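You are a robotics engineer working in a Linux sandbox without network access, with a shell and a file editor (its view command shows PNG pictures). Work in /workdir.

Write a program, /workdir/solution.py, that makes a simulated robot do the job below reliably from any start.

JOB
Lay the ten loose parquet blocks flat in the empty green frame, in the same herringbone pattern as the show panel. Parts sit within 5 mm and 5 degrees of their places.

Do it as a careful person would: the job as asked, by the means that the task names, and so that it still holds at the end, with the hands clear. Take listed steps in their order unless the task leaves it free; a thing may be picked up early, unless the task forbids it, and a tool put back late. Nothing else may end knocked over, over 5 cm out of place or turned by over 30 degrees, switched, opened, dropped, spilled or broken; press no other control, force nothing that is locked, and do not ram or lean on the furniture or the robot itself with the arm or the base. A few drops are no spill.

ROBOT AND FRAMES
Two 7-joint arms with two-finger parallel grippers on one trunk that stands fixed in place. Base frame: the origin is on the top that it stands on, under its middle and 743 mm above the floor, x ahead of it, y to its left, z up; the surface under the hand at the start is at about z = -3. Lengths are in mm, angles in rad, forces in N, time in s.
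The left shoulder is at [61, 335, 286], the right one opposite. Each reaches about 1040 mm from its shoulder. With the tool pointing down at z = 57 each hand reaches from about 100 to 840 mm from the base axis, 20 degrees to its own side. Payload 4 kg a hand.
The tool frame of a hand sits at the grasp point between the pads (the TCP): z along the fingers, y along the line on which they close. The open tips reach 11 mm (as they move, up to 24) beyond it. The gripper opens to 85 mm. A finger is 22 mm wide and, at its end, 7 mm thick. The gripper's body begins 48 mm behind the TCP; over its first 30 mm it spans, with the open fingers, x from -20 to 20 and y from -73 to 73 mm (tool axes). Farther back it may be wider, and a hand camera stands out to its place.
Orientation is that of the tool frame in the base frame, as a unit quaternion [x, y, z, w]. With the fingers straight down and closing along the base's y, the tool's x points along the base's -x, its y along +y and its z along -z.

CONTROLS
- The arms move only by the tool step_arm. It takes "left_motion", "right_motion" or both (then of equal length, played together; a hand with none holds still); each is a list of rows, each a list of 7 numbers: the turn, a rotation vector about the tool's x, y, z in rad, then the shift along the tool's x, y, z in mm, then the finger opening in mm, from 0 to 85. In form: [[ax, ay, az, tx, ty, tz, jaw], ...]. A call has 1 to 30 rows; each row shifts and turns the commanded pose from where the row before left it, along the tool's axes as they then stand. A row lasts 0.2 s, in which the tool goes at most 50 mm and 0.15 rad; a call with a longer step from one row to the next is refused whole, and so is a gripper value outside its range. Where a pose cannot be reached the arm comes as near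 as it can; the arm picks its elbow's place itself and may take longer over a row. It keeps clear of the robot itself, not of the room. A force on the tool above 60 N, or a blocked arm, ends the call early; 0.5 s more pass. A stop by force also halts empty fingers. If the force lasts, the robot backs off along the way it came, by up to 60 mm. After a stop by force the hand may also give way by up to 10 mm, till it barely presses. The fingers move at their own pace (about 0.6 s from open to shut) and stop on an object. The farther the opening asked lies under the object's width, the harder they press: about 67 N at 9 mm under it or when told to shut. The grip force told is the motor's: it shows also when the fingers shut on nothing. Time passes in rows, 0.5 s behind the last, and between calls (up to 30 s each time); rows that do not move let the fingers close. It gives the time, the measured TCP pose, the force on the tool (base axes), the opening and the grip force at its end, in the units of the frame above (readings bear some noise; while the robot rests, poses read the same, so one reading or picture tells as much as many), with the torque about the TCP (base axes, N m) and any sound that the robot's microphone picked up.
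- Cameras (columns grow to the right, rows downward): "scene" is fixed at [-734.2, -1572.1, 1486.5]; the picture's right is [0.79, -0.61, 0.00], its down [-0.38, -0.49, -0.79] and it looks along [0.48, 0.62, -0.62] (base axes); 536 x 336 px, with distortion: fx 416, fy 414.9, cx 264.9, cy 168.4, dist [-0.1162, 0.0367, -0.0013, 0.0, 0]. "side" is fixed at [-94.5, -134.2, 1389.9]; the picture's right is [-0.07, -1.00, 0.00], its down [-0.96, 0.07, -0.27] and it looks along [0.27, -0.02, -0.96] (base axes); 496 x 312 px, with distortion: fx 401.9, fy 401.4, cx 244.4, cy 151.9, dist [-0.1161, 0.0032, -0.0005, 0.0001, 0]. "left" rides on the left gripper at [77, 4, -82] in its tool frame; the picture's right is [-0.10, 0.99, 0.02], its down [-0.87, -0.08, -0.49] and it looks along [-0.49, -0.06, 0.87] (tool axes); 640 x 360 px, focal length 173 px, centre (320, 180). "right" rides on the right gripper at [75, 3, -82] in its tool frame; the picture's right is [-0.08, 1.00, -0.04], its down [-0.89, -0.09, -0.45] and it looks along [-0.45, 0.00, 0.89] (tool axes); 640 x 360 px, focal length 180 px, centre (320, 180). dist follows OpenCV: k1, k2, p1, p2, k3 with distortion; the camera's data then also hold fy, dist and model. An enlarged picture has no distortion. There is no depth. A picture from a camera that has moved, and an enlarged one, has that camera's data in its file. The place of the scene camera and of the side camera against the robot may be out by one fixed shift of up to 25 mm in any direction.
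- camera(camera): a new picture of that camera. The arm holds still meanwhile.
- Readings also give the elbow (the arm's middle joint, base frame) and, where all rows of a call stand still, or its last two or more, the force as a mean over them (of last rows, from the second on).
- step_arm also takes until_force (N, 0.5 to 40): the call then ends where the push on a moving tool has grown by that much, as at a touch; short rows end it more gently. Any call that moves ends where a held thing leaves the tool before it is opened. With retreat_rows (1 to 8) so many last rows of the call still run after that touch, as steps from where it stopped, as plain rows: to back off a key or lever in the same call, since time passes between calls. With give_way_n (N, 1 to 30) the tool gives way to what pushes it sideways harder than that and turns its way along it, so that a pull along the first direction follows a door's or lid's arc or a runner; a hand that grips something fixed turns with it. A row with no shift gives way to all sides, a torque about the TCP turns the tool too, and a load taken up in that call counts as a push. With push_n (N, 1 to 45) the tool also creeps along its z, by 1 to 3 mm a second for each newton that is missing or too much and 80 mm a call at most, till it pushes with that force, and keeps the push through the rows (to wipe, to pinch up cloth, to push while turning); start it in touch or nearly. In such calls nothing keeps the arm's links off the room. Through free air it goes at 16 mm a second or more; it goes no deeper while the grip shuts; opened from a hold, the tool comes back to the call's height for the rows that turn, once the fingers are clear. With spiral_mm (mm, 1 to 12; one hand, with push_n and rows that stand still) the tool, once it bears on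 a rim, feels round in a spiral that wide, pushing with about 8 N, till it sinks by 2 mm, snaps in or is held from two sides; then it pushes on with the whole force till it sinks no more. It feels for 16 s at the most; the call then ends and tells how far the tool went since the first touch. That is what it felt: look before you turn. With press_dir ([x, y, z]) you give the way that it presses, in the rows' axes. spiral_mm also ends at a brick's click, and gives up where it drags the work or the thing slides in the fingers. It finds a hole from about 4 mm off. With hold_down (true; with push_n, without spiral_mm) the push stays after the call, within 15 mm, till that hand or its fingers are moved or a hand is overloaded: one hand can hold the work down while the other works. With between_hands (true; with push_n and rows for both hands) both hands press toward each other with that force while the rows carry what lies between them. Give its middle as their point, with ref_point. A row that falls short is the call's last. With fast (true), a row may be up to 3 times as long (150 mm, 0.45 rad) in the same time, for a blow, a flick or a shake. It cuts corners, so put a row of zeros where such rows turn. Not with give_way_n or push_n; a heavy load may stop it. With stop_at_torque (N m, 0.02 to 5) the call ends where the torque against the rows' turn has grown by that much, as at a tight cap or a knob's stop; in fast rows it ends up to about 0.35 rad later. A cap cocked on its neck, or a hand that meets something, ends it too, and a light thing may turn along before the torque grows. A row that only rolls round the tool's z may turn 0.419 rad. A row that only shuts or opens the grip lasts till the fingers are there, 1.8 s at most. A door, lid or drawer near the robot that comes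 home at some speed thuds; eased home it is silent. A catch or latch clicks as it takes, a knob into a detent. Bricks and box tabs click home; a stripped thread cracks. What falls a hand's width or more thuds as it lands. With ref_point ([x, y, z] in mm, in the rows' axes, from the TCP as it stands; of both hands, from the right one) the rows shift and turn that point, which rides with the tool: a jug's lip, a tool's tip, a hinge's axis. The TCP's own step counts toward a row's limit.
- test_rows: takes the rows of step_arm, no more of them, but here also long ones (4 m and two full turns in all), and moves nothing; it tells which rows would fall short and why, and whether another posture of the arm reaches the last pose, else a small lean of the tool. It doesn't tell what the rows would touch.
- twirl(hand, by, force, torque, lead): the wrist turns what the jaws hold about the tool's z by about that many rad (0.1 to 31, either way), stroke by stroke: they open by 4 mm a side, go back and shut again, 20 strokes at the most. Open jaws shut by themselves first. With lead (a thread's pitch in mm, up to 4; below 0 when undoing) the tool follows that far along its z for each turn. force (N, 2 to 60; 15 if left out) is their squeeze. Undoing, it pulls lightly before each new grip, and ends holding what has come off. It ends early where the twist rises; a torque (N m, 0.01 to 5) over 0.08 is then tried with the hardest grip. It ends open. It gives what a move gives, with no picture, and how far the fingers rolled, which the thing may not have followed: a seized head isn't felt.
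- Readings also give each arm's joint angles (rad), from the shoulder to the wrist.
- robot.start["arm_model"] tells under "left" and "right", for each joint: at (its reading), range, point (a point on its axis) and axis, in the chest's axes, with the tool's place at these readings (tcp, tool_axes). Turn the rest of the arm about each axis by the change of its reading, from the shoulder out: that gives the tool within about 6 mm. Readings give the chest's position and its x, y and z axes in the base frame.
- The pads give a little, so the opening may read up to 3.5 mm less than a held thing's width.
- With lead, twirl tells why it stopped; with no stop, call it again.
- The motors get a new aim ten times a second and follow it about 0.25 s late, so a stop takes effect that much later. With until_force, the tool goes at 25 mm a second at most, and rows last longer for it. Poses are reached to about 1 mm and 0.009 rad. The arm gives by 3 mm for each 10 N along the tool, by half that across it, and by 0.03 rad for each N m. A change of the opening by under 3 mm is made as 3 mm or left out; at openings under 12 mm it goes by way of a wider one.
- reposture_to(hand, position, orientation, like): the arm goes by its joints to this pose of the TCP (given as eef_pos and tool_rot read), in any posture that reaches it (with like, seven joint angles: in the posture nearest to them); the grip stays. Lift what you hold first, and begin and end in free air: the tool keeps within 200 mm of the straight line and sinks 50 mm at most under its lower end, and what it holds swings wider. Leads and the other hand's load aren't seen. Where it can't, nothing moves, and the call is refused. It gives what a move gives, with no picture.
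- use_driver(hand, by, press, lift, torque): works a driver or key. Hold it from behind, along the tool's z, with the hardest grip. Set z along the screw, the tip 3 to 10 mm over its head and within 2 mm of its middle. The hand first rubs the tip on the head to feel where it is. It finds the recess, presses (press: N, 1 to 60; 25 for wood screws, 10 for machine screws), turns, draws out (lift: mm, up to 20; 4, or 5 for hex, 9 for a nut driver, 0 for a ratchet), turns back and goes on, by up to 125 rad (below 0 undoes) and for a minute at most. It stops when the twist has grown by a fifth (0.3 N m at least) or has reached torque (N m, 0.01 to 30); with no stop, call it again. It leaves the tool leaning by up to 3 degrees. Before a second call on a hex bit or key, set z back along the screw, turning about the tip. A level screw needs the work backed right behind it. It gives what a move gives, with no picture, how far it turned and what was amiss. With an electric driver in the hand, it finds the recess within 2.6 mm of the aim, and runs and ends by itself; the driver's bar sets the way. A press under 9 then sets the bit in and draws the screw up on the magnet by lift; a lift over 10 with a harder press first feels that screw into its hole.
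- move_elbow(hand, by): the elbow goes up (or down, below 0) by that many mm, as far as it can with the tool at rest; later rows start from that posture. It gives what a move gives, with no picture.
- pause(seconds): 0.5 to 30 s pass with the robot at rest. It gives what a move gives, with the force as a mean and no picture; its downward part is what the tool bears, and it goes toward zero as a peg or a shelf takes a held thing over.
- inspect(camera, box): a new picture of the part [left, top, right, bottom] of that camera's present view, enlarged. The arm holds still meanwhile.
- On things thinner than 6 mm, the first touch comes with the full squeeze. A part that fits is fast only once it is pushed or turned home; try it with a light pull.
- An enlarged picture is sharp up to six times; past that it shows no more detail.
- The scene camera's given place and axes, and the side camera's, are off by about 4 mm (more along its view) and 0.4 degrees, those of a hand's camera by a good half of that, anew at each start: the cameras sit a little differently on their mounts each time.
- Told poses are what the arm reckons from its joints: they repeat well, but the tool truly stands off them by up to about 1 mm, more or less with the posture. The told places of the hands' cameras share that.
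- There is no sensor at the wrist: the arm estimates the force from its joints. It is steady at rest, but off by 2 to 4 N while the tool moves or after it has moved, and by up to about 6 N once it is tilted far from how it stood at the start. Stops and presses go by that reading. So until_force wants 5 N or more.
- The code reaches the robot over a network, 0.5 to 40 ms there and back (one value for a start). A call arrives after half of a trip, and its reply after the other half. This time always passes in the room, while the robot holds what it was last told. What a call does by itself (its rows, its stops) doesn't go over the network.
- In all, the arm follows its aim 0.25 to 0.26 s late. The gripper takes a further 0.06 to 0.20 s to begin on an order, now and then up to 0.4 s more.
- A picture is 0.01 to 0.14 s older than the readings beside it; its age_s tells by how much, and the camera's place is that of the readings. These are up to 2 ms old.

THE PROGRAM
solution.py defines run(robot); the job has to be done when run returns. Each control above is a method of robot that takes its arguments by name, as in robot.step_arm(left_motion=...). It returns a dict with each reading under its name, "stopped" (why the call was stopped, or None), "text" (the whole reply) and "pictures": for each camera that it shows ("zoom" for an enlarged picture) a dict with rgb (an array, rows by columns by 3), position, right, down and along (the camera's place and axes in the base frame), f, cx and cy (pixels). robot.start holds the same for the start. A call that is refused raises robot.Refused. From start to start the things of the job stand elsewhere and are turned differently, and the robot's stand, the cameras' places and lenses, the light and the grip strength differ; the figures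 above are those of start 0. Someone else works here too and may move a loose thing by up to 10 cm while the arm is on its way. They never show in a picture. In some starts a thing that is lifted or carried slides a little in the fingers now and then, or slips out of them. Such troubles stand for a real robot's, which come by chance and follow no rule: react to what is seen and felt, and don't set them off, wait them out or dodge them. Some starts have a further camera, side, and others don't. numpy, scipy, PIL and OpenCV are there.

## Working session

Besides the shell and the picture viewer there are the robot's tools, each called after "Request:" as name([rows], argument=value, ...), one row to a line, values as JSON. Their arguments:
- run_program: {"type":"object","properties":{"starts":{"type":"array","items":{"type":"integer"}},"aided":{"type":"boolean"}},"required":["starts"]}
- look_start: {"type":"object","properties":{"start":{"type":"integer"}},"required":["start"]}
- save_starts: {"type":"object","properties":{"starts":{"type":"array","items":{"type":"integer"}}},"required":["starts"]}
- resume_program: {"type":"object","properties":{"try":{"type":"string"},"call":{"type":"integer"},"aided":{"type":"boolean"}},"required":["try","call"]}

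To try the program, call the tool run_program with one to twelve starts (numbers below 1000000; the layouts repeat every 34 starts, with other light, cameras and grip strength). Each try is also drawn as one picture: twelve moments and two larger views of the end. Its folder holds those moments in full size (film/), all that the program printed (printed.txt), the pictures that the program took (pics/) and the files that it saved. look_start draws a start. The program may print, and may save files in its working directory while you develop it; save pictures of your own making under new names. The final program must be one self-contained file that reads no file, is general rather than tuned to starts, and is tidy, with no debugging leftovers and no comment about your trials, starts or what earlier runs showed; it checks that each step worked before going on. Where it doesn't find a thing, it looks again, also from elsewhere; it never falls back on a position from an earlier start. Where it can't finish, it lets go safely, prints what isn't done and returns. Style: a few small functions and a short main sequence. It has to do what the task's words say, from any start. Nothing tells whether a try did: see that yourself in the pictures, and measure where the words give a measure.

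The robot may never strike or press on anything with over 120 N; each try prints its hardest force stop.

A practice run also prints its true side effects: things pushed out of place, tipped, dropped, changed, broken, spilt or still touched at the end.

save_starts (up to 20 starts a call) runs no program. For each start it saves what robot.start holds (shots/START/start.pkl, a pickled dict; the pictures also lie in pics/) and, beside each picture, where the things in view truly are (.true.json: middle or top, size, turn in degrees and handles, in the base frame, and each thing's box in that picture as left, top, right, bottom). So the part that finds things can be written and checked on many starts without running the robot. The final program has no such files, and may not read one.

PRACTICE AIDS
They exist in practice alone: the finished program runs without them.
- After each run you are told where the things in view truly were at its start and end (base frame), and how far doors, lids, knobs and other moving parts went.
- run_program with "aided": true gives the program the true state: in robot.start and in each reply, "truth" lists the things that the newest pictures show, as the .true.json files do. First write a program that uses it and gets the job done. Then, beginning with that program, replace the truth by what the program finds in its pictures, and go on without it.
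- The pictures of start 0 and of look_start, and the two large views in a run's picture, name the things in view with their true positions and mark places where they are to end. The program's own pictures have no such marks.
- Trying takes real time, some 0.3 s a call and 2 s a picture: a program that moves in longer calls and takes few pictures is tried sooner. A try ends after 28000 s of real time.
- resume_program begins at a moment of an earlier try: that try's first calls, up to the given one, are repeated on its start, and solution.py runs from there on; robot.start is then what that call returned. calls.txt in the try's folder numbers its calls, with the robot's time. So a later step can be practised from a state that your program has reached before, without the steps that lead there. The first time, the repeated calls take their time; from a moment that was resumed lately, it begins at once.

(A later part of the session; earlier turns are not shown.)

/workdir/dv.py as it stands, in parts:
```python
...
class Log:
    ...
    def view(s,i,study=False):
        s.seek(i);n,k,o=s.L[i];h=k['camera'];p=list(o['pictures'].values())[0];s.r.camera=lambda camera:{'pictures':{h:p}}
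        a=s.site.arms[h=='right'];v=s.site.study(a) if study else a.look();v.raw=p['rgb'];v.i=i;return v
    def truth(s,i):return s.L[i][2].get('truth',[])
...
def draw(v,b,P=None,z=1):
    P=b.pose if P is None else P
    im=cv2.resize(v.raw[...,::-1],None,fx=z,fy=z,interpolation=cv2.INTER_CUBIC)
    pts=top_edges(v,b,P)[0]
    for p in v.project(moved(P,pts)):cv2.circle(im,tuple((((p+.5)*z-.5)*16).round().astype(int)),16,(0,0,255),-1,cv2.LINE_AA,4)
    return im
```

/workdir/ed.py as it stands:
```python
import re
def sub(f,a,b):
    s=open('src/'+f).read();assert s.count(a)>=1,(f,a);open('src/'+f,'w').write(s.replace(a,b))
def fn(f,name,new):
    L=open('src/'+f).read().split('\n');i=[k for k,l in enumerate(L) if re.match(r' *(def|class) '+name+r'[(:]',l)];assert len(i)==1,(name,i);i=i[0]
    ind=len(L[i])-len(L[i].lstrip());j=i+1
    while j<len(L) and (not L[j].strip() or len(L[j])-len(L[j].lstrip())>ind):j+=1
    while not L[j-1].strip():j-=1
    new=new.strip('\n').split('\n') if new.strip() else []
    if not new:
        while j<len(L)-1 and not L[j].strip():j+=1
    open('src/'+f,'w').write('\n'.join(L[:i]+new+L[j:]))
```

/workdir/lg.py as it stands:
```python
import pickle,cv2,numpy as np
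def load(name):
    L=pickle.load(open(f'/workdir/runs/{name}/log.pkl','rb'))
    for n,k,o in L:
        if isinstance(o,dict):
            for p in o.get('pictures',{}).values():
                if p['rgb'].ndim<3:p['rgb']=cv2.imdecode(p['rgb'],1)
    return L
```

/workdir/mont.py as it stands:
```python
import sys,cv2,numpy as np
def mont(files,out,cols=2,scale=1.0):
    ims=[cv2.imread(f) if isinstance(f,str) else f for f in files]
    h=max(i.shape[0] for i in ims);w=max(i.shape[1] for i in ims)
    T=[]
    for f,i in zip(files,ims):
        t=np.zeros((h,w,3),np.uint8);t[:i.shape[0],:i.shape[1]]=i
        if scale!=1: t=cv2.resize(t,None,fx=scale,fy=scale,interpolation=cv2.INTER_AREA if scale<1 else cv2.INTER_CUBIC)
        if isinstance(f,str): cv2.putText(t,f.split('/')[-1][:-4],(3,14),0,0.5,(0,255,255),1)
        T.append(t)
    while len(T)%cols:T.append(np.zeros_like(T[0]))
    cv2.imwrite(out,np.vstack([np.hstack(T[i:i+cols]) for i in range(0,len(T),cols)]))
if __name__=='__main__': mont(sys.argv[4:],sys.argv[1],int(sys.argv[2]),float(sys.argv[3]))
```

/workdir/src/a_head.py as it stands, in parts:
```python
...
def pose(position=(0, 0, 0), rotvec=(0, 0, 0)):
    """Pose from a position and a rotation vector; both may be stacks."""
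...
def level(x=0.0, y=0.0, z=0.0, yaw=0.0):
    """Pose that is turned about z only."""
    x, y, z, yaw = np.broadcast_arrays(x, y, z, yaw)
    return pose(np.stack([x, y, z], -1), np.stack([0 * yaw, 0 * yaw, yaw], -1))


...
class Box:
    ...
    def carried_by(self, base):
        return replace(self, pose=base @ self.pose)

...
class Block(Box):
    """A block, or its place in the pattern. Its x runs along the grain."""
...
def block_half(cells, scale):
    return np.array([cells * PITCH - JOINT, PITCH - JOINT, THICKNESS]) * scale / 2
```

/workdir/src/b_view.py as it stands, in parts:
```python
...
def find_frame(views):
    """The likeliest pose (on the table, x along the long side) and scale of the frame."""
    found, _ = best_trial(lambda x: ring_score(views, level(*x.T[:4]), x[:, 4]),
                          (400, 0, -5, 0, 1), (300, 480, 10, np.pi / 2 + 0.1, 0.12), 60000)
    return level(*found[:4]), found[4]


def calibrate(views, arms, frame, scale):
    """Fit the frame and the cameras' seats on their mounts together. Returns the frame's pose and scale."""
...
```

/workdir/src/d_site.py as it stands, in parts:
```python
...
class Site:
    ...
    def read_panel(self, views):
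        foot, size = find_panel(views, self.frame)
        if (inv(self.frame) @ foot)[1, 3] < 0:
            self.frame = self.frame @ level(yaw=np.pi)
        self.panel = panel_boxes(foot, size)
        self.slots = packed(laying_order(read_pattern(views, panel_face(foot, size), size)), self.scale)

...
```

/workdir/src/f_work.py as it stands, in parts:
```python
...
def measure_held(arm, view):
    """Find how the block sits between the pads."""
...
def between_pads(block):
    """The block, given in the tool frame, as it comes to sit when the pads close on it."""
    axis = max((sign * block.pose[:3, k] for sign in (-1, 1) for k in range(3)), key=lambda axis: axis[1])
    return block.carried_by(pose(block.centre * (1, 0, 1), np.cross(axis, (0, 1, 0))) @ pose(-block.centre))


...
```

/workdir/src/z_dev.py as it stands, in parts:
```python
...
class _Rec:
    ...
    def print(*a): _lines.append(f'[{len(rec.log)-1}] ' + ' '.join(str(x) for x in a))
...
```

Request:
run_program(starts=[0,1,2,3,5,6,8,9,10,21], aided=true)

```text
start 0: the program ran to its end; ended at 349 s after 217 calls; force stops 0; side effects: hb block0 was dropped, not set down; picture: runs/010_start0/film.png
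truly, at the start (base frame, mm): long smoked oak block middle [372.0, 160.0, 7.0], turned 90.0 degrees; long oak block middle [128.0, 152.0, 7.0], turned -39.0 degrees; long oak block middle [263.0, 181.0, 7.0], turned 72.0 degrees; short smoked oak block middle [182.0, -366.0, 7.0], turned 74.0 degrees; long oak block middle [598.0, 190.0, 7.0], turned 143.0 degrees; square smoked oak block middle [125.0, -532.0, 7.0], turned 175.0 degrees; square smoked oak block middle [499.0, -399.0, 7.0], turned -97.0 degrees; short smoked oak block middle [390.0, -381.0, 7.0], turned -38.0 degrees; long oak block middle [457.0, -266.0, 7.0], turned 103.0 degrees; long smoked oak block middle [391.0, -579.0, 7.0], turned -157.0 degrees; show panel middle [627.0, -177.0, 134.0], turned -93.0 degrees; parquet frame middle [287.0, -117.0, 9.0], turned -92.0 degrees
truly, at the end (base frame, mm): long smoked oak block middle [341.0, 80.0, 7.0], turned 13.0 degrees; long oak block middle [220.0, -46.0, 19.0], turned -92.0 degrees; long oak block middle [264.0, -94.0, 19.0], turned 88.0 degrees; short smoked oak block middle [182.0, -366.0, 7.0], turned 74.0 degrees; long oak block middle [598.0, 190.0, 7.0], turned 143.0 degrees; square smoked oak block middle [217.0, -139.0, 19.0], turned -2.0 degrees; square smoked oak block middle [499.0, -399.0, 7.0], turned -97.0 degrees; short smoked oak block middle [335.0, -50.0, 19.0], turned -1.0 degrees; long oak block middle [457.0, -266.0, 7.0], turned 103.0 degrees; long smoked oak block middle [313.0, -3.0, 19.0], turned -2.0 degrees; glide carton middle [638.0, -666.0, 27.0], turned -101.0 degrees; show panel middle [627.0, -177.0, 134.0], turned -93.0 degrees

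start 1: the program ran to its end; ended at 521 s after 335 calls; force stops 0; side effects: none; picture: runs/010_start1/film.png
truly, at the start (base frame, mm): long smoked oak block middle [535.0, -345.0, 9.0], turned -20.0 degrees; long oak block middle [201.0, -459.0, 9.0], turned 2.0 degrees; long oak block middle [613.0, 282.0, 9.0], turned 67.0 degrees; short smoked oak block middle [398.0, 284.0, 9.0], turned -129.0 degrees; long oak block middle [296.0, -373.0, 9.0], turned 16.0 degrees; square smoked oak block middle [212.0, -244.0, 9.0], turned 47.0 degrees; square smoked oak block middle [126.0, -223.0, 9.0], turned 147.0 degrees; short smoked oak block middle [379.0, -257.0, 9.0], turned 110.0 degrees; long oak block middle [56.0, 185.0, 9.0], turned 25.0 degrees; long smoked oak block middle [233.0, 308.0, 9.0], turned -105.0 degrees; show panel middle [627.0, -25.0, 139.0], turned -92.0 degrees; parquet frame middle [307.0, -16.0, 11.0], turned -93.0 degrees
truly, at the end (base frame, mm): long smoked oak block middle [338.0, 108.0, 22.0], turned -3.0 degrees; long oak block middle [376.0, -95.0, 22.0], turned 87.0 degrees; long oak block middle [282.0, 12.0, 22.0], turned 87.0 degrees; short smoked oak block middle [361.0, 57.0, 22.0], turned 177.0 degrees; long oak block middle [329.0, -40.0, 22.0], turned 87.0 degrees; square smoked oak block middle [230.0, -35.0, 22.0], turned -3.0 degrees; square smoked oak block middle [381.0, 7.0, 22.0], turned -3.0 degrees; short smoked oak block middle [252.0, -86.0, 22.0], turned 177.0 degrees; long oak block middle [236.0, 64.0, 22.0], turned -93.0 degrees; long smoked oak block middle [274.0, -138.0, 22.0], turned 176.0 degrees; parquet frame middle [307.0, -16.0, 11.0], turned -93.0 degrees;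 show panel middle [627.0, -25.0, 139.0], turned -92.0 degrees

start 2: the program ran to its end; ended at 409 s after 263 calls; force stops 0; side effects: none; picture: runs/010_start2/film.png
truly, at the start (base frame, mm): long smoked oak block middle [537.0, 333.0, 5.0], turned 101.0 degrees; long oak block middle [536.0, -259.0, 5.0], turned -68.0 degrees; long oak block middle [292.0, 315.0, 5.0], turned -101.0 degrees; short smoked oak block middle [384.0, -497.0, 5.0], turned 139.0 degrees; long oak block middle [380.0, -356.0, 5.0], turned 94.0 degrees; square smoked oak block middle [437.0, -200.0, 5.0], turned -106.0 degrees; square smoked oak block middle [174.0, -214.0, 5.0], turned 135.0 degrees; short smoked oak block middle [194.0, 292.0, 5.0], turned 13.0 degrees; long oak block middle [54.0, -101.0, 5.0], turned 176.0 degrees; long smoked oak block middle [362.0, 361.0, 5.0], turned -100.0 degrees; show panel middle [596.0, 45.0, 128.0], turned -94.0 degrees; parquet frame middle [327.0, 43.0, 7.0], turned -86.0 degrees
truly, at the end (base frame, mm): long smoked oak block middle [341.0, 158.0, 16.0], turned 4.0 degrees; long oak block middle [301.0, 65.0, 16.0], turned -86.0 degrees; long oak block middle [349.0, 24.0, 16.0], turned -86.0 degrees; short smoked oak block middle [286.0, -25.0, 16.0], turned -176.0 degrees; long oak block middle [254.0, 107.0, 16.0], turned -86.0 degrees; square smoked oak block middle [260.0, 18.0, 16.0], turned -176.0 degrees; square smoked oak block middle [392.0, 72.0, 16.0], turned -176.0 degrees; short smoked oak block middle [366.0, 115.0, 16.0], turned 4.0 degrees; long oak block middle [398.0, -19.0, 16.0], turned 94.0 degrees; long smoked oak block middle [312.0, -69.0, 16.0], turned -176.0 degrees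; show panel middle [596.0, 45.0, 128.0], turned -94.0 degrees; parquet frame middle [327.0, 43.0, 7.0], turned -86.0 degrees

start 3: the program ran to its end; ended at 203 s after 124 calls; force stops 0; side effects: hb block0 is still touched; picture: runs/010_start3/film.png
truly, at the start (base frame, mm): long smoked oak block middle [186.0, 282.0, 3.0], turned -106.0 degrees; long oak block middle [115.0, -14.0, 3.0], turned 105.0 degrees; long oak block middle [733.0, -34.0, 3.0], turned 178.0 degrees; short smoked oak block middle [327.0, 241.0, 3.0], turned 121.0 degrees; long oak block middle [741.0, -100.0, 3.0], turned 179.0 degrees; square smoked oak block middle [199.0, 124.0, 3.0], turned 166.0 degrees; square smoked oak block middle [228.0, -221.0, 3.0], turned -30.0 degrees; short smoked oak block middle [225.0, 17.0, 3.0], turned -22.0 degrees; long oak block middle [781.0, -218.0, 3.0], turned 87.0 degrees; long smoked oak block middle [742.0, 98.0, 3.0], turned -93.0 degrees; show panel middle [472.0, -267.0, 132.0], turned 169.0 degrees; parquet frame middle [455.0, 7.0, 5.0], turned 173.0 degrees
truly, at the end (base frame, mm): long smoked oak block middle [568.0, -29.0, 25.0], turned 83.0 degrees; long oak block middle [115.0, -14.0, 3.0], turned 105.0 degrees; long oak block middle [733.0, -34.0, 3.0], turned 178.0 degrees; short smoked oak block middle [327.0, 241.0, 3.0], turned 121.0 degrees; long oak block middle [532.0, 68.0, 15.0], turned 173.0 degrees; square smoked oak block middle [199.0, 124.0, 3.0], turned 166.0 degrees; square smoked oak block middle [228.0, -221.0, 3.0], turned -30.0 degrees; short smoked oak block middle [225.0, 17.0, 3.0], turned -22.0 degrees; long oak block middle [781.0, -218.0, 3.0], turned 87.0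 degrees; long smoked oak block middle [742.0, 98.0, 3.0], turned -93.0 degrees; parquet frame middle [455.0, 7.0, 5.0], turned 173.0 degrees; show panel middle [472.0, -267.0, 132.0], turned 169.0 degrees

start 5: the program ran to its end; ended at 455 s after 284 calls; force stops 0; side effects: none; picture: runs/010_start5/film.png
truly, at the start (base frame, mm): long smoked oak block middle [220.0, -65.0, 2.0], turned -154.0 degrees; long oak block middle [301.0, -211.0, 2.0], turned -17.0 degrees; long oak block middle [304.0, 448.0, 2.0], turned 69.0 degrees; short smoked oak block middle [139.0, 46.0, 2.0], turned 84.0 degrees; long oak block middle [545.0, 356.0, 2.0], turned 134.0 degrees; square smoked oak block middle [100.0, -116.0, 2.0], turned -178.0 degrees; square smoked oak block middle [341.0, -67.0, 2.0], turned -113.0 degrees; short smoked oak block middle [-57.0, 94.0, 2.0], turned 54.0 degrees; long oak block middle [650.0, 424.0, 2.0], turned -100.0 degrees; long smoked oak block middle [561.0, 547.0, 2.0], turned -122.0 degrees; parquet frame middle [380.0, 180.0, 4.0], turned -139.0 degrees; show panel middle [601.0, -72.0, 132.0], turned -139.0 degrees
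truly, at the end (base frame, mm): long smoked oak block middle [99.0, 180.0, 2.0], turned -150.0 degrees; long oak block middle [387.0, 286.0, 14.0], turned -139.0 degrees; long oak block middle [382.0, 217.0, 14.0], turned 41.0 degrees; short smoked oak block middle [469.0, 194.0, 14.0], turned 131.0 degrees; long oak block middle [545.0, 356.0, 2.0], turned 134.0 degrees; square smoked oak block middle [294.0, 66.0, 25.0], turned -111.0 degrees; square smoked oak block middle [313.0, 221.0, 14.0], turned -49.0 degrees; short smoked oak block middle [292.0, 169.0, 14.0], turned -49.0 degrees; long oak block middle [379.0, 147.0, 14.0], turned -139.0 degrees; long smoked oak block middle [489.0, 244.0, 14.0], turned 131.0 degrees; show panel middle [601.0, -72.0, 132.0], turned -139.0 degrees

start 6: the program ran to its end; ended at 442 s after 285 calls; force stops 0; side effects: none; picture: runs/010_start6/film.png
truly, at the start (base frame, mm): long smoked oak block middle [529.0, 337.0, 11.0], turned -66.0 degrees; long oak block middle [213.0, 446.0, 11.0], turned -97.0 degrees; long oak block middle [226.0, -356.0, 11.0], turned -157.0 degrees; short smoked oak block middle [207.0, -133.0, 11.0], turned 89.0 degrees; long oak block middle [383.0, 356.0, 11.0], turned -89.0 degrees; square smoked oak block middle [79.0, -229.0, 11.0], turned 60.0 degrees; square smoked oak block middle [96.0, -126.0, 11.0], turned -26.0 degrees; short smoked oak block middle [287.0, 399.0, 11.0], turned -108.0 degrees; long oak block middle [244.0, -243.0, 11.0], turned 0.0 degrees; long smoked oak block middle [538.0, -197.0, 11.0], turned 13.0 degrees; show panel middle [635.0, 59.0, 128.0], turned -89.0 degrees; parquet frame middle [300.0, 106.0, 13.0], turned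 -93.0 degrees
truly, at the end (base frame, mm): long smoked oak block middle [332.0, 235.0, 24.0], turned 177.0 degrees; long oak block middle [372.0, 25.0, 24.0], turned -93.0 degrees; long oak block middle [323.0, 81.0, 24.0], turned -93.0 degrees; short smoked oak block middle [354.0, 182.0, 24.0], turned 177.0 degrees; long oak block middle [274.0, 135.0, 24.0], turned -93.0 degrees; square smoked oak block middle [377.0, 130.0, 24.0], turned -3.0 degrees; square smoked oak block middle [220.0, 86.0, 24.0], turned -3.0 degrees; short smoked oak block middle [243.0, 34.0, 24.0], turned 177.0 degrees; long oak block middle [226.0, 189.0, 24.0], turned -93.0 degrees; long smoked oak block middle [266.0, -21.0, 24.0], turned -3.0 degrees; parquet frame middle [300.0, 106.0, 13.0], turned -93.0 degrees; show panel middle [635.0, 59.0, 128.0], turned -89.0 degrees

start 8: the program ran to its end; ended at 223 s after 136 calls; force stops 0; side effects: hb block9 is still touched; picture: runs/010_start8/film.png
truly, at the start (base frame, mm): long smoked oak block middle [348.0, -77.0, 11.0], turned -97.0 degrees; long oak block middle [554.0, -41.0, 11.0], turned 4.0 degrees; long oak block middle [276.0, 508.0, 11.0], turned -76.0 degrees; short smoked oak block middle [186.0, -212.0, 11.0], turned 62.0 degrees; long oak block middle [362.0, 477.0, 11.0], turned -89.0 degrees; square smoked oak block middle [76.0, 117.0, 11.0], turned 163.0 degrees; square smoked oak block middle [435.0, -240.0, 11.0], turned -150.0 degrees; short smoked oak block middle [271.0, -74.0, 11.0], turned -87.0 degrees; long oak block middle [487.0, 483.0, 11.0], turned -6.0 degrees; long smoked oak block middle [163.0, 530.0, 11.0], turned -43.0 degrees; show panel middle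 [631.0, 206.0, 138.0], turned -89.0 degrees; parquet frame middle [296.0, 201.0, 13.0], turned -89.0 degrees
truly, at the end (base frame, mm): long smoked oak block middle [334.0, 303.0, 32.0], turned 8.0 degrees; long oak block middle [554.0, -41.0, 11.0], turned 4.0 degrees; long oak block middle [276.0, 508.0, 11.0], turned -76.0 degrees; short smoked oak block middle [186.0, -212.0, 11.0], turned 62.0 degrees; long oak block middle [215.0, 277.0, 24.0], turned -89.0 degrees; square smoked oak block middle [76.0, 117.0, 11.0], turned 163.0 degrees; square smoked oak block middle [435.0, -240.0, 11.0], turned -150.0 degrees; short smoked oak block middle [271.0, -74.0, 11.0], turned -87.0 degrees; long oak block middle [487.0, 483.0, 11.0], turned -6.0 degrees; long smoked oak block middle [322.0, 326.0, 63.0], turned -178.0 degrees; parquet frame middle [295.0, 202.0, 13.0], turned -89.0 degrees; show panel middle [631.0, 206.0, 138.0], turned -89.0 degrees

start 9: the program ran to its end; ended at 310 s after 192 calls; force stops 0; side effects: hb block0 is still touched; picture: runs/010_start9/film.png
truly, at the start (base frame, mm): long smoked oak block middle [500.0, 301.0, 2.0], turned -174.0 degrees; long oak block middle [84.0, 155.0, 2.0], turned -179.0 degrees; long oak block middle [59.0, -209.0, 2.0], turned -2.0 degrees; short smoked oak block middle [196.0, 366.0, 2.0], turned 50.0 degrees; long oak block middle [404.0, 434.0, 2.0], turned 51.0 degrees; square smoked oak block middle [276.0, -318.0, 2.0], turned 63.0 degrees; square smoked oak block middle [194.0, -341.0, 2.0], turned 14.0 degrees; short smoked oak block middle [637.0, -234.0, 2.0], turned 158.0 degrees; long oak block middle [439.0, -189.0, 2.0], turned 5.0 degrees;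 long smoked oak block middle [392.0, -330.0, 2.0], turned -66.0 degrees; show panel middle [573.0, 46.0, 123.0], turned -85.0 degrees; parquet frame middle [315.0, 12.0, 4.0], turned -87.0 degrees
truly, at the end (base frame, mm): long smoked oak block middle [339.0, 130.0, 47.0], turned -177.0 degrees; long oak block middle [238.0, 82.0, 15.0], turned 93.0 degrees; long oak block middle [59.0, -209.0, 2.0], turned -2.0 degrees; short smoked oak block middle [196.0, 366.0, 2.0], turned 50.0 degrees; long oak block middle [422.0, 382.0, 2.0], turned 50.0 degrees; square smoked oak block middle [276.0, -318.0, 2.0], turned 63.0 degrees; square smoked oak block middle [194.0, -341.0, 2.0], turned 14.0 degrees; short smoked oak block middle [637.0, -234.0, 2.0], turned 158.0 degrees; long oak block middle [439.0, -189.0, 2.0], turned 5.0 degrees; long smoked oak block middle [338.0, 101.0, 22.0], turned -25.0 degrees; parquet frame middle [315.0, 12.0, 4.0], turned -87.0 degrees; show panel middle [573.0, 46.0, 123.0], turned -85.0 degrees

start 10: the program ran to its end; ended at 509 s after 316 calls; force stops 0; side effects: none; picture: runs/010_start10/film.png
truly, at the start (base frame, mm): long smoked oak block middle [427.0, 483.0, 3.0], turned -146.0 degrees; long oak block middle [547.0, 105.0, 3.0], turned 50.0 degrees; long oak block middle [546.0, 257.0, 3.0], turned -166.0 degrees; short smoked oak block middle [52.0, 154.0, 3.0], turned 108.0 degrees; long oak block middle [167.0, -118.0, 3.0], turned 38.0 degrees; square smoked oak block middle [151.0, -7.0, 3.0], turned -73.0 degrees; square smoked oak block middle [317.0, -109.0, 3.0], turned -52.0 degrees; short smoked oak block middle [757.0, 192.0, 3.0], turned -5.0 degrees; long oak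 block middle [199.0, -297.0, 3.0], turned 47.0 degrees; long smoked oak block middle [-33.0, -138.0, 3.0], turned -152.0 degrees; show panel middle [531.0, -148.0, 132.0], turned -137.0 degrees; parquet frame middle [321.0, 116.0, 5.0], turned -139.0 degrees
truly, at the end (base frame, mm): long smoked oak block middle [427.0, 179.0, 15.0], turned -49.0 degrees; long oak block middle [315.0, 17.0, 15.0], turned 42.0 degrees; long oak block middle [324.0, 153.0, 15.0], turned -139.0 degrees; short smoked oak block middle [408.0, 129.0, 15.0], turned 131.0 degrees; long oak block middle [328.0, 219.0, 15.0], turned 41.0 degrees; square smoked oak block middle [387.0, 81.0, 15.0], turned -49.0 degrees; square smoked oak block middle [257.0, 157.0, 15.0], turned -49.0 degrees; short smoked oak block middle [237.0, 108.0, 15.0], turned -49.0 degrees; long oak block middle [319.0, 86.0, 15.0], turned 41.0 degrees; long smoked oak block middle [216.0, 58.0, 15.0], turned -49.0 degrees; show panel middle [531.0, -148.0, 132.0], turned -137.0 degrees

start 21: the program ran to its end; ended at 536 s after 334 calls; force stops 0; side effects: none; picture: runs/010_start21/film.png
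truly, at the start (base frame, mm): long smoked oak block middle [147.0, -139.0, 10.0], turned 79.0 degrees; long oak block middle [152.0, 466.0, 10.0], turned 92.0 degrees; long oak block middle [619.0, 11.0, 10.0], turned 171.0 degrees; short smoked oak block middle [405.0, -69.0, 10.0], turned 127.0 degrees; long oak block middle [453.0, 546.0, 10.0], turned -111.0 degrees; square smoked oak block middle [257.0, -94.0, 10.0], turned 74.0 degrees; square smoked oak block middle [93.0, 56.0, 10.0], turned -123.0 degrees; short smoked oak block middle [255.0, 46.0, 10.0], turned -93.0 degrees; long oak block middle [670.0, 492.0, 10.0], turned -72.0 degrees; long smoked oak block middle [335.0, 598.0, 10.0], turned -4.0 degrees; parquet frame middle [394.0, 293.0, 12.0], turned -95.0 degrees; show panel middle [687.0, 216.0, 128.0], turned -98.0 degrees
truly, at the end (base frame, mm): long smoked oak block middle [361.0, 179.0, 22.0], turned 175.0 degrees; long oak block middle [414.0, 270.0, 22.0], turned 85.0 degrees; long oak block middle [619.0, 11.0, 10.0], turned 171.0 degrees; short smoked oak block middle [341.0, 229.0, 22.0], turned 175.0 degrees; long oak block middle [330.0, 369.0, 22.0], turned -95.0 degrees; square smoked oak block middle [322.0, 277.0, 22.0], turned 175.0 degrees; square smoked oak block middle [465.0, 311.0, 22.0], turned -3.0 degrees; short smoked oak block middle [446.0, 360.0, 22.0], turned 175.0 degrees; long oak block middle [372.0, 319.0, 22.0], turned -95.0 degrees; long smoked oak block middle [428.0, 408.0, 22.0], turned -5.0 degrees; glide carton middle [681.0, -284.0, 49.0], turned -83.0 degrees
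```

```bash
cd /workdir; for s in 0 1 2 3 5 6 8 9 10 21; do echo "== $s"; grep -E "Trying|Not done|done|cpu|Trace|loose" runs/010_start$s/out.txt | cut -c1-130| tr '\n' ';'; echo; done; sed -n '/^\[1[2-9][0-9]\]/,$p' runs/010_start0/out.txt | cut -c1-150 | tail -32
```

```text
== 0
[23] DEV loose 10 [ 287.08 -116.36   -1.67] 0.9572229329732804;[58] Trying again: a block slipped out of the right hand;[71] DEV loose 11 laid 1;[166] Trying again: a block is not where it was;[180] DEV loose 5 laid 5;[181] Trying again: the left arm refused: it found no way there; nothing moved;[195] DEV loose 5 laid 5;[199] Trying again: the left arm refused: it found no way there; nothing moved;[213] DEV loose 6 laid 5;[217] Trying again: a block is not where it was;[217] Not done: a block could not be laid;[217] cpu 31;
== 1
[23] DEV loose 10 [307.34 -15.59  -2.56] 1.041282123019196;[64] Trying again: something is in the way of a block;[85] DEV loose 9 laid 1;[97] Trying again: the left arm refused: it found no way there; nothing moved;[122] DEV loose 10 laid 1;[335] DEV done;[335] cpu 38;
== 2
[22] DEV loose 10 [326.82  43.08  -5.28] 0.934170231820413;[263] DEV done;[263] cpu 27;
== 3
[22] DEV loose 10 [455.89   7.93  -5.51] 0.9566188435676691;[63] Trying again: something is in the way of a block;[84] DEV loose 10 laid 1;[91] Trying again: the left arm was stopped: stopped in row 1 (left hand): the held thing left the tool; the commanded pose is now;[92] Trying again: the left arm was stopped: stopped in row 1 (left hand): the held thing left the tool; the commanded pose is now;[107] DEV loose 10 laid 1;[124] Trying again: something is in the way of a block;[124] Not done: a block could not be laid;[124] cpu 23;
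== 5
[22] DEV loose 10 [380.87 180.34 -10.13] 1.0344895600672372;[66] Trying again: something is in the way of a block;[88] DEV loose 9 laid 1;[121] Trying again: a block slipped out of the left hand;[134] DEV loose 7 laid 2;[240] Trying again: no block of the kind that comes next is seen within reach;[254] DEV loose 2 laid 7;[254] Trying again: no block of the kind that comes next is seen within reach;[269] DEV loose 2 laid 7;[269] Trying again: no block of the kind that comes next is seen within reach;[284] DEV loose 2 laid 7;[284] Trying again: no block of the kind that comes next is seen within reach;[284] Not done: a block could not be laid;[284] cpu 37;
== 6
[22] DEV loose 10 [299.01 106.61  -1.83] 1.0809270466408005;[163] Trying again: a block slipped out of the left hand;[177] DEV loose 4 laid 6;[285] DEV done;[285] cpu 28;
== 8
[22] DEV loose 10 [296.38 202.46   0.36] 1.078670869329181;[63] Trying again: something is in the way of a block;[65] Trying again: a block slipped out of the right hand;[83] DEV loose 10 laid 1;[98] Trying again: something is in the way of a block;[121] DEV loose 10 laid 1;[136] Trying again: something is in the way of a block;[136] Not done: a block could not be laid;[136] cpu 23;
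== 9
[22] DEV loose 10 [315.45  11.08 -10.94] 1.020730360565047;[35] Trying again: the fingers met something beside a block;[49] DEV loose 10 laid 0;[82] Trying again: a block slipped out of the right hand;[95] DEV loose 9 laid 1;[110] Trying again: something is in the way of a block;[133] DEV loose 9 laid 1;[151] Trying again: something is in the way of a block;[175] DEV loose 9 laid 1;[192] Trying again: something is in the way of a block;[192] Not done: a block could not be laid;[192] cpu 35;
== 10
[22] DEV loose 10 [320.71 117.25  -7.64] 1.0012309548145366;[30] Trying again: a block is not where it was;[43] DEV loose 10 laid 0;[83] Trying again: something is in the way of a block;[104] DEV loose 9 laid 1;[316] DEV done;[316] cpu 36;
== 21
[22] DEV loose 10 [394.   291.59  -1.39] 0.9701788474546467;[134] Trying again: something is in the way of a block;[155] DEV loose 6 laid 4;[228] Trying again: a block slipped out of the left hand;[243] DEV loose 3 laid 7;[290] Trying again: no block of the kind that comes next is seen within reach;[304] DEV loose 1 laid 9;[304] Trying again: no block of the kind that comes next is seen within reach;[318] DEV loose 1 laid 9;[318] Trying again: no block of the kind that comes next is seen within reach;[334] DEV loose 1 laid 9;[334] Trying again: no block of the kind that comes next is seen within reach;[334] Not done: a block could not be laid;[334] cpu 40;
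[120] DEV  press 1.0
[124] DEV pick right (3, np.True_) [262.91 181.31   8.07] [ 0.3   0.74 -0.2 ] 1.0 lean [0. 0.] shift 0.0
[130] DEV held [-0.91 -0.28  1.09] [-0.01 -0.58 -0.03] 0.96
[130] DEV lay [-24.31 -24.31  22.02] [2.1 2.1] tips 14.4
[132] DEV held [-0.28 -0.14 -0.13] [ 0.03  0.84 -0.03] 0.85
[134] DEV  shift [10.   10.    8.55] [10.89  9.05  7.72] None [-0.5, 0.6, -1.1]
[135] DEV  shift [-0.7  -0.7   8.55] [ 0.4  -0.12  8.02] None [3.0, -1.8, -1.0]
[136] DEV  shift [0.7  0.18 8.55] [ 0.69 -0.01  7.82] None [1.8, 0.9, -1.4]
[140] DEV  press -0.1
[144] DEV pick right (2, np.False_) [ 388.44 -378.46    8.07] [-1.88  0.76 -1.06] 0.97 lean [0. 0.] shift 0.0
[150] DEV held [-0.19 -0.33  0.29] [0.06 0.44 0.11] 0.91
[150] DEV lay [-70.26  43.84  22.02] [2.08 2.1 ] tips 13.5
[152] DEV held [-0.89 -0.12 -0.95] [ 0.01 -1.52 -0.03] 0.93
[154] DEV  shift [10.  10.  16.4] [10.18  9.85 14.86] None [0.9, 1.6, -0.6]
[155] DEV  shift [-0.7 -2.  16.4] [ 0.43 -1.45 14.86] None [0.5, -2.3, -0.8]
[156] DEV  shift [ 0.73 -0.11 16.4 ] [ 0.38 -0.25 15.26] None [0.2, -0.2, -1.1]
[157] DEV  shift [ 0.73 -0.11 10.1 ] [ 0.59 -0.45  8.56] None [0.4, 1.0, -2.2]
[161] DEV  press -0.2
[166] DEV pick right (2, np.False_) [ 662.9  -606.12    8.08] [ 0.34  5.04 -0.01] 0.25 lean [-0.18  0.  ] shift 1.0
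[166] Trying again: a block is not where it was
[180] DEV loose 5 laid 5
[181] Trying again: the left arm refused: it found no way there; nothing moved
[195] DEV loose 5 laid 5
[199] Trying again: the left arm refused: it found no way there; nothing moved
[213] DEV loose 6 laid 5
[217] DEV pick right (2, np.False_) [ 656.47 -615.44    8.09] [-3.06 -8.69  0.03] 0.55 lean [-0.18  0.  ] shift 1.0
[217] Trying again: a block is not where it was
[217] Not done: a block could not be laid
[217] cpu 31
```

```bash
cd /workdir && for s in 3 8 9; do echo "== $s"; sed -n 11,26p runs/010_start$s/out.txt | cut -c1-170; done
```

```text
== 3
[50] DEV pick right (3, np.False_) [185.66 280.51   3.83] [ 1.66 -1.21  0.29] 0.99 lean [0. 0.] shift 0.0
[56] DEV held [-1.16  0.24 -0.09] [-0.01  0.76  0.02] 0.96
[56] DEV lay [-115.37   21.62   22.  ] [0. 0.] tips 13.5
[58] DEV held [-0.38  0.76 -0.84] [-0.    0.33  0.07] 0.92
[60] DEV  shift [10.   10.   16.39] [ 8.94 10.2  15.33] None [0.9, 0.6, -0.8]
[61] DEV  shift [-0.7  -2.   16.39] [-1.77  0.65 14.53] None [-3.5, -5.8, -0.2]
[62] DEV  shift [-1.47  1.61 16.39] [-2.04  1.33 15.43] None [-1.4, 0.7, -2.1]
[63] DEV  shift [-1.47  1.61  2.5 ] [-1.54  1.28 12.53] stopped in row 6 (right hand): the force on the tool changed by as much as was asked; the commanded pose now lies 
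[63] Trying again: something is in the way of a block
[64] DEV aside [460. 210.]
[66] DEV held [ 0.24 -0.38  0.69] [-0.   -0.34 -0.07] 0.92
[84] DEV loose 10 laid 1
[87] DEV pick left (3, np.False_) [457.64 210.95   3.86] [-2.21  1.08  0.7 ] 1.0 lean [0. 0.] shift 0.0
[91] Trying again: the left arm was stopped: stopped in row 1 (left hand): the held thing left the tool; the commanded pose is now the measured one
[92] Trying again: the left arm was stopped: stopped in row 1 (left hand): the held thing left the tool; the commanded pose is now the measured one
[107] DEV loose 10 laid 1
== 8
[51] DEV pick right (3, np.False_) [349.34 -75.86  11.85] [0.33 0.05 0.42] 1.0 lean [0. 0.] shift 0.0
[57] DEV held [-1.87  0.31 -0.08] [0.01 0.67 0.01] 0.93
[57] DEV lay [-130.09   24.38   24.81] [0.83 0.47] tips 14.1
[60] DEV held [-9.06 -0.1   3.27] [-0.01  0.17 -0.03] 0.63
[62] DEV  shift [10.  10.  18.1] [ 9.31  9.74 18.85] None [2.3, 0.1, -3.4]
[63] DEV  shift [-0.7 -2.  18.1] [ 4.59  8.62 20.55] stopped in row 9 (right hand): the force on the tool changed by as much as was asked; the commanded pose now lies on 
[63] Trying again: something is in the way of a block
[64] DEV aside [ 610. -120.]
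[65] Trying again: a block slipped out of the right hand
[83] DEV loose 10 laid 1
[87] DEV pick left (3, np.False_) [163.19 529.97  11.78] [ 1.01 -0.25  0.16] 0.96 lean [-0.35  0.  ] shift 3.0
[93] DEV held [-0.02  0.25 -0.49] [ 0.15 -0.19  0.17] 0.93
[93] DEV lay [-130.09   24.38   24.81] [1.5 inf] tips 14.2
[96] DEV held [-0.52 -0.42 -0.03] [0.18 0.31 0.13] 0.93
[98] DEV  shift [10.  10.  18.1] [ 6.51  6.06 38.1 ] stopped in row 23 (left hand): the force on the tool changed by as much as was asked; the commanded pose now lies on 
[98] Trying again: something is in the way of a block
== 9
[64] DEV  shift [-0.7 -0.7  2.5] [-0.44 -0.22  3.57] None [0.9, -0.9, -0.7]
[65] DEV  shift [-0.14  0.08  2.5 ] [-0.82  0.3   3.57] None [0.5, 0.1, 0.3]
[69] DEV  press 0.6
[74] DEV pick right (3, np.False_) [ 392.17 -330.11    2.44] [-2.38 -0.58  0.56] 1.0 lean [0. 0.] shift 0.0
[80] DEV held [-1.48 -0.53  1.52] [-0.01  0.7   0.12] 0.87
[80] DEV lay [-123.1    23.07   23.48] [0. 0.] tips 15.1
[82] Trying again: a block slipped out of the right hand
[95] DEV loose 9 laid 1
[99] DEV pick left (3, np.False_) [499.12 297.98   2.37] [ 1.2   1.93 -0.51] 0.99 lean [ 0.18 -0.  ] shift -25.0
[105] DEV held [-0.6  -0.25 -0.02] [ 0.03  0.99 -0.24] 0.94
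[105] DEV lay [-123.1    23.07   23.48] [0.51 0.  ] tips 14.3
[108] DEV held [-0.58  0.02 -0.02] [-0.05  0.5   0.09] 0.88
[110] DEV  shift [10.   10.   17.29] [ 6.05  6.03 36.25] stopped in row 23 (left hand): the force on the tool changed by as much as was asked; the commanded pose now lies
[110] Trying again: something is in the way of a block
[111] DEV aside [520. 330.]
[114] DEV held [0.02 0.08 0.57] [-0.03 -0.68  0.04] 0.97
```

```bash
cd /workdir
cat > ev.py <<'E'
exec(open('dv.py').read())
run=sys.argv[1]
for d in sorted(glob.glob(f'runs/{run}_start*')):
    L=pickle.load(open(d+'/log.pkl','rb'));print(d)
    last=None
    for i,(n,k,o) in enumerate(L):
        if isinstance(o,str):
            h=k.get('hand');print(' ',i,n,o[:30],np.array(last[h+'_joint angles']),np.array(k['like']),np.array(last[h+'_eef_pos']).round(),np.array(k['position']).round())
            continue
        if o.get('stopped') and 'as much as was asked' not in o['stopped'] or 'thud' in o.get('text',''):
            h=k.get('hand') or [x for x in k if 'motion' in x][0][:-7]
            print(' ',i,n,(o['stopped'] or '')[:70],np.round(last[h+'_eef_pos']),np.round(o[h+'_eef_pos']),o[h+'_opening'],round(o['time']-last['time'],1),[l for l in o['text'].split('\n') if 'thud' in l or 'sound' in l])
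        if 'left_eef_pos' in o:last=o
    for ln in open(d+'/out.txt'):
        if 'DEV held' in ln:
            import re;x=np.array(re.findall(r'-?\d+\.\d*',ln),float)
            if norm(x[:3])>3 or abs(x[4])>2.5 or x[6]<.7:print('  ',ln.strip())
E
python3 ev.py 010
```

```text
runs/010_start0
  58 reposture_to stopped (right hand): the held thing left the tool; the commanded pose [371. 162.  90.] [340.  54. 111.] 30.0 3.7 []
  181 reposture_to it found no way there; nothing [ 0.39  0.02 -0.13  1.54  0.01  1.58 -2.1 ] [ 1.3   0.9   0.    1.23 -0.29  0.72 -2.39] [340. 170. 400.] [ 186. -349.   92.]
  199 reposture_to it found no way there; nothing [ 1.13  0.81 -0.03  1.28  0.03  1.05  0.58] [ 1.3   0.9   0.    1.23 -0.28  0.72  0.74] [ 294. -198.  109.] [ 187. -350.   91.]
   [86] DEV held [0.08 0.01 4.21] [0.01 0.37 0.18] 0.7
runs/010_start1
  97 reposture_to it found no way there; nothing [ 1.08  1.17 -0.03  0.57  0.46  1.03  2.23] [ 1.07  0.98  0.    0.92 -0.    1.24  0.38] [ 530. -341.  131.] [ 370. -238.  110.]
   [134] DEV held [-2.9   0.51  1.06] [0.   0.39 0.09] 0.96
runs/010_start10
   [117] DEV held [ 1.22  0.28 -0.5 ] [0.01 0.96 0.11] 0.64
runs/010_start2
   [59] DEV held [-5.14 -0.48  0.51] [-0.01 -0.7   0.03] 0.41
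   [62] DEV held [3.97 0.1  0.66] [-0.02  1.02  0.09] 0.88
   [127] DEV held [-0.52 -0.37  1.37] [ 0.05  2.76 -0.09] 0.79
runs/010_start21
  228 step_arm stopped in row 2 (left hand): the held thing left the tool; the comman [92. 56. 34.] [92. 56. 92.] 30.8 1.1 []
   [42] DEV held [-7.58  0.08 -0.33] [ 0.02  0.79 -0.11] 0.61
   [108] DEV held [ 2.86 -0.55  0.42] [-0.03 -1.87  0.07] 0.55
   [111] DEV held [-3.77  0.41 -0.06] [-0.02  2.22 -0.08] 0.91
runs/010_start3
  91 step_arm stopped in row 1 (left hand): the held thing left the tool; the comman [460. 209.  32.] [459. 208.  31.] 30.7 2.6 []
  92 step_arm stopped in row 1 (left hand): the held thing left the tool; the comman [459. 208.  31.] [459. 208.  52.] 30.4 0.6 []
   [36] DEV held [ 0.2  -0.48 -1.78] [ 0.02  7.57 -0.24] 0.57
   [38] DEV held [-0.99  0.99  6.95] [-0.02 -7.71  0.2 ] 0.82
runs/010_start5
  121 reposture_to stopped (left hand): the held thing left the tool; the commanded pose  [ 100. -117.   85.] [294.  72. 105.] 34.0 3.0 []
   [40] DEV held [2.01 0.31 5.51] [-0.01  3.25  0.25] 0.96
runs/010_start6
  163 step_arm stopped in row 2 (left hand): the held thing left the tool; the comman [ 225. -356.   34.] [ 224. -355.   92.] 36.4 1.0 []
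   [142] DEV held [-1.88 -0.52 -0.23] [ 0.   -2.71  0.01] 0.58
   [145] DEV held [ 2.11 -0.3  -0.18] [-0.03  2.73 -0.23] 0.95
runs/010_start8
  65 reposture_to stopped (right hand): the held thing left the tool; the commanded pose [316. 327.  88.] [338. 301.  96.] 36.3 4.2 []
   [60] DEV held [-9.06 -0.1   3.27] [-0.01  0.17 -0.03] 0.63
runs/010_start9
  82 reposture_to stopped (right hand): the held thing left the tool; the commanded pose [305. -27. 110.] [329.  66. 113.] 33.3 1.9 []
   [149] DEV held [ 0.    0.03 -0.66] [-0.    0.05 -0.06] 0.58
```

```bash
cd /workdir && cat >> dv.py <<'E'
import os,re
def ready(name):
    G=Log(name);S=G.site;f=f'/workdir/runs/{name}/cal.pkl'
    if not os.path.exists(f):
        V=[G.view(i,True) for i in G.pics[:12:2]];Z=[G.view(i) for i in G.pics[1:12:2]]
        S.frame,S.scale=find_frame(V)
        for W in (V,Z):S.frame,S.scale=calibrate(W,S.arms,S.frame,S.scale)
        S.read_panel(V)
        pickle.dump((S.frame,S.scale,[a.mount_error for a in S.arms],[(b.pose,b.half) for b in S.panel],[(b.pose,b.half,b.cells,b.oak) for b in S.slots]),open(f,'wb'))
    S.frame,S.scale,m,p,sl=pickle.load(open(f,'rb'));S.panel=[Box(*b) for b in p];S.slots=[Block(*b) for b in sl]
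    for a,e in zip(S.arms,m):a.mount_error=e
    return G
def tblock(t,scale):
    cells=1 if 'square' in t['name'] else 2 if 'short' in t['name'] else 3
    return Block(level(*t['centre'],np.radians(t['yaw'])),block_half(cells,scale),cells,'smoked' not in t['name'])
def near_truth(G,i,p):return min([t for t in G.truth(i) if 'block' in t['name']],key=lambda t:norm(t['centre']-p))
E
cat > t16.py <<'E'
exec(open('dv.py').read())
out=[]
for s,I in ((2,[59]),(21,[42,108]),(3,[36]),(6,[142]),(9,[149]),(8,[60]),(0,[86]),(10,[117]),(5,[40]),(1,[134,60])):
  G=ready(f'010_start{s}');S=G.site
  for i in I:
    i=max(p for p in G.pics if p<=i);v=G.view(i);a=v.arm;t=near_truth(G,i,a.pose[:3,3]);b=tblock(t,S.scale)
    a.held=between_pads(b.carried_by(inv(a.pose)));print(s,i,a.held.centre,t['tilt'],end=' ');measure_held(a,v)
    out.append(draw(G.view(i),a.held.carried_by(a.pose))[20:340,200:440])
mont(out,'v/m.png',6,1.1)
E
python3 t16.py
```

```text
2 59 [-0.81  0.   24.8 ] 0 DEV held [-3.9  -0.51  0.42] [-0.01 -1.01  0.05] 0.38
21 42 [-1.02  0.   23.99] 1 DEV held [-5.8  -0.09  2.47] [ 0.03  0.65 -0.08] 0.65
21 108 [ 0.43  0.   23.3 ] 0 DEV held [ 7.35 -0.51  1.23] [-0.04 -3.49  0.22] 0.48
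3 36 [-3.55  0.   26.18] 0 DEV held [ 0.17 -0.45 -2.87] [ 0.02  7.52 -0.26] 0.58
6 142 [ 3.18  0.   24.52] 0 DEV held [-1.73 -0.49  0.21] [ 0.01 -2.83  0.  ] 0.56
9 149 [-0.07  0.   23.91] 1 DEV held [ 0.95 -0.04  1.98] [ 0.   -0.42 -0.14] 0.91
8 60 [-0.45  0.   27.01] 0 DEV held [-10.32   0.17  -1.08] [-0.    0.14 -0.  ] 0.63
0 86 [-1.2   0.   28.52] 0 DEV held [-0.44 -0.36 -0.75] [-0.    0.09  0.2 ] 0.71
10 117 [-1.28  0.   24.3 ] 0 DEV held [ 1.4   0.69 -0.78] [0.02 1.83 0.26] 0.69
5 40 [ 4.13  0.   31.47] 4 DEV held [0.72 0.05 0.03] [-0.03  3.25  0.12] 0.96
1 134 [-2.2  0.  23.8] 0 DEV held [-0.56  0.38  0.68] [-0.01  0.3   0.08] 0.92
1 59 [-0.47  0.   23.8 ] 0 DEV held [ 0.5  -0.29  0.6 ] [-0.03  0.09  0.12] 0.97
```

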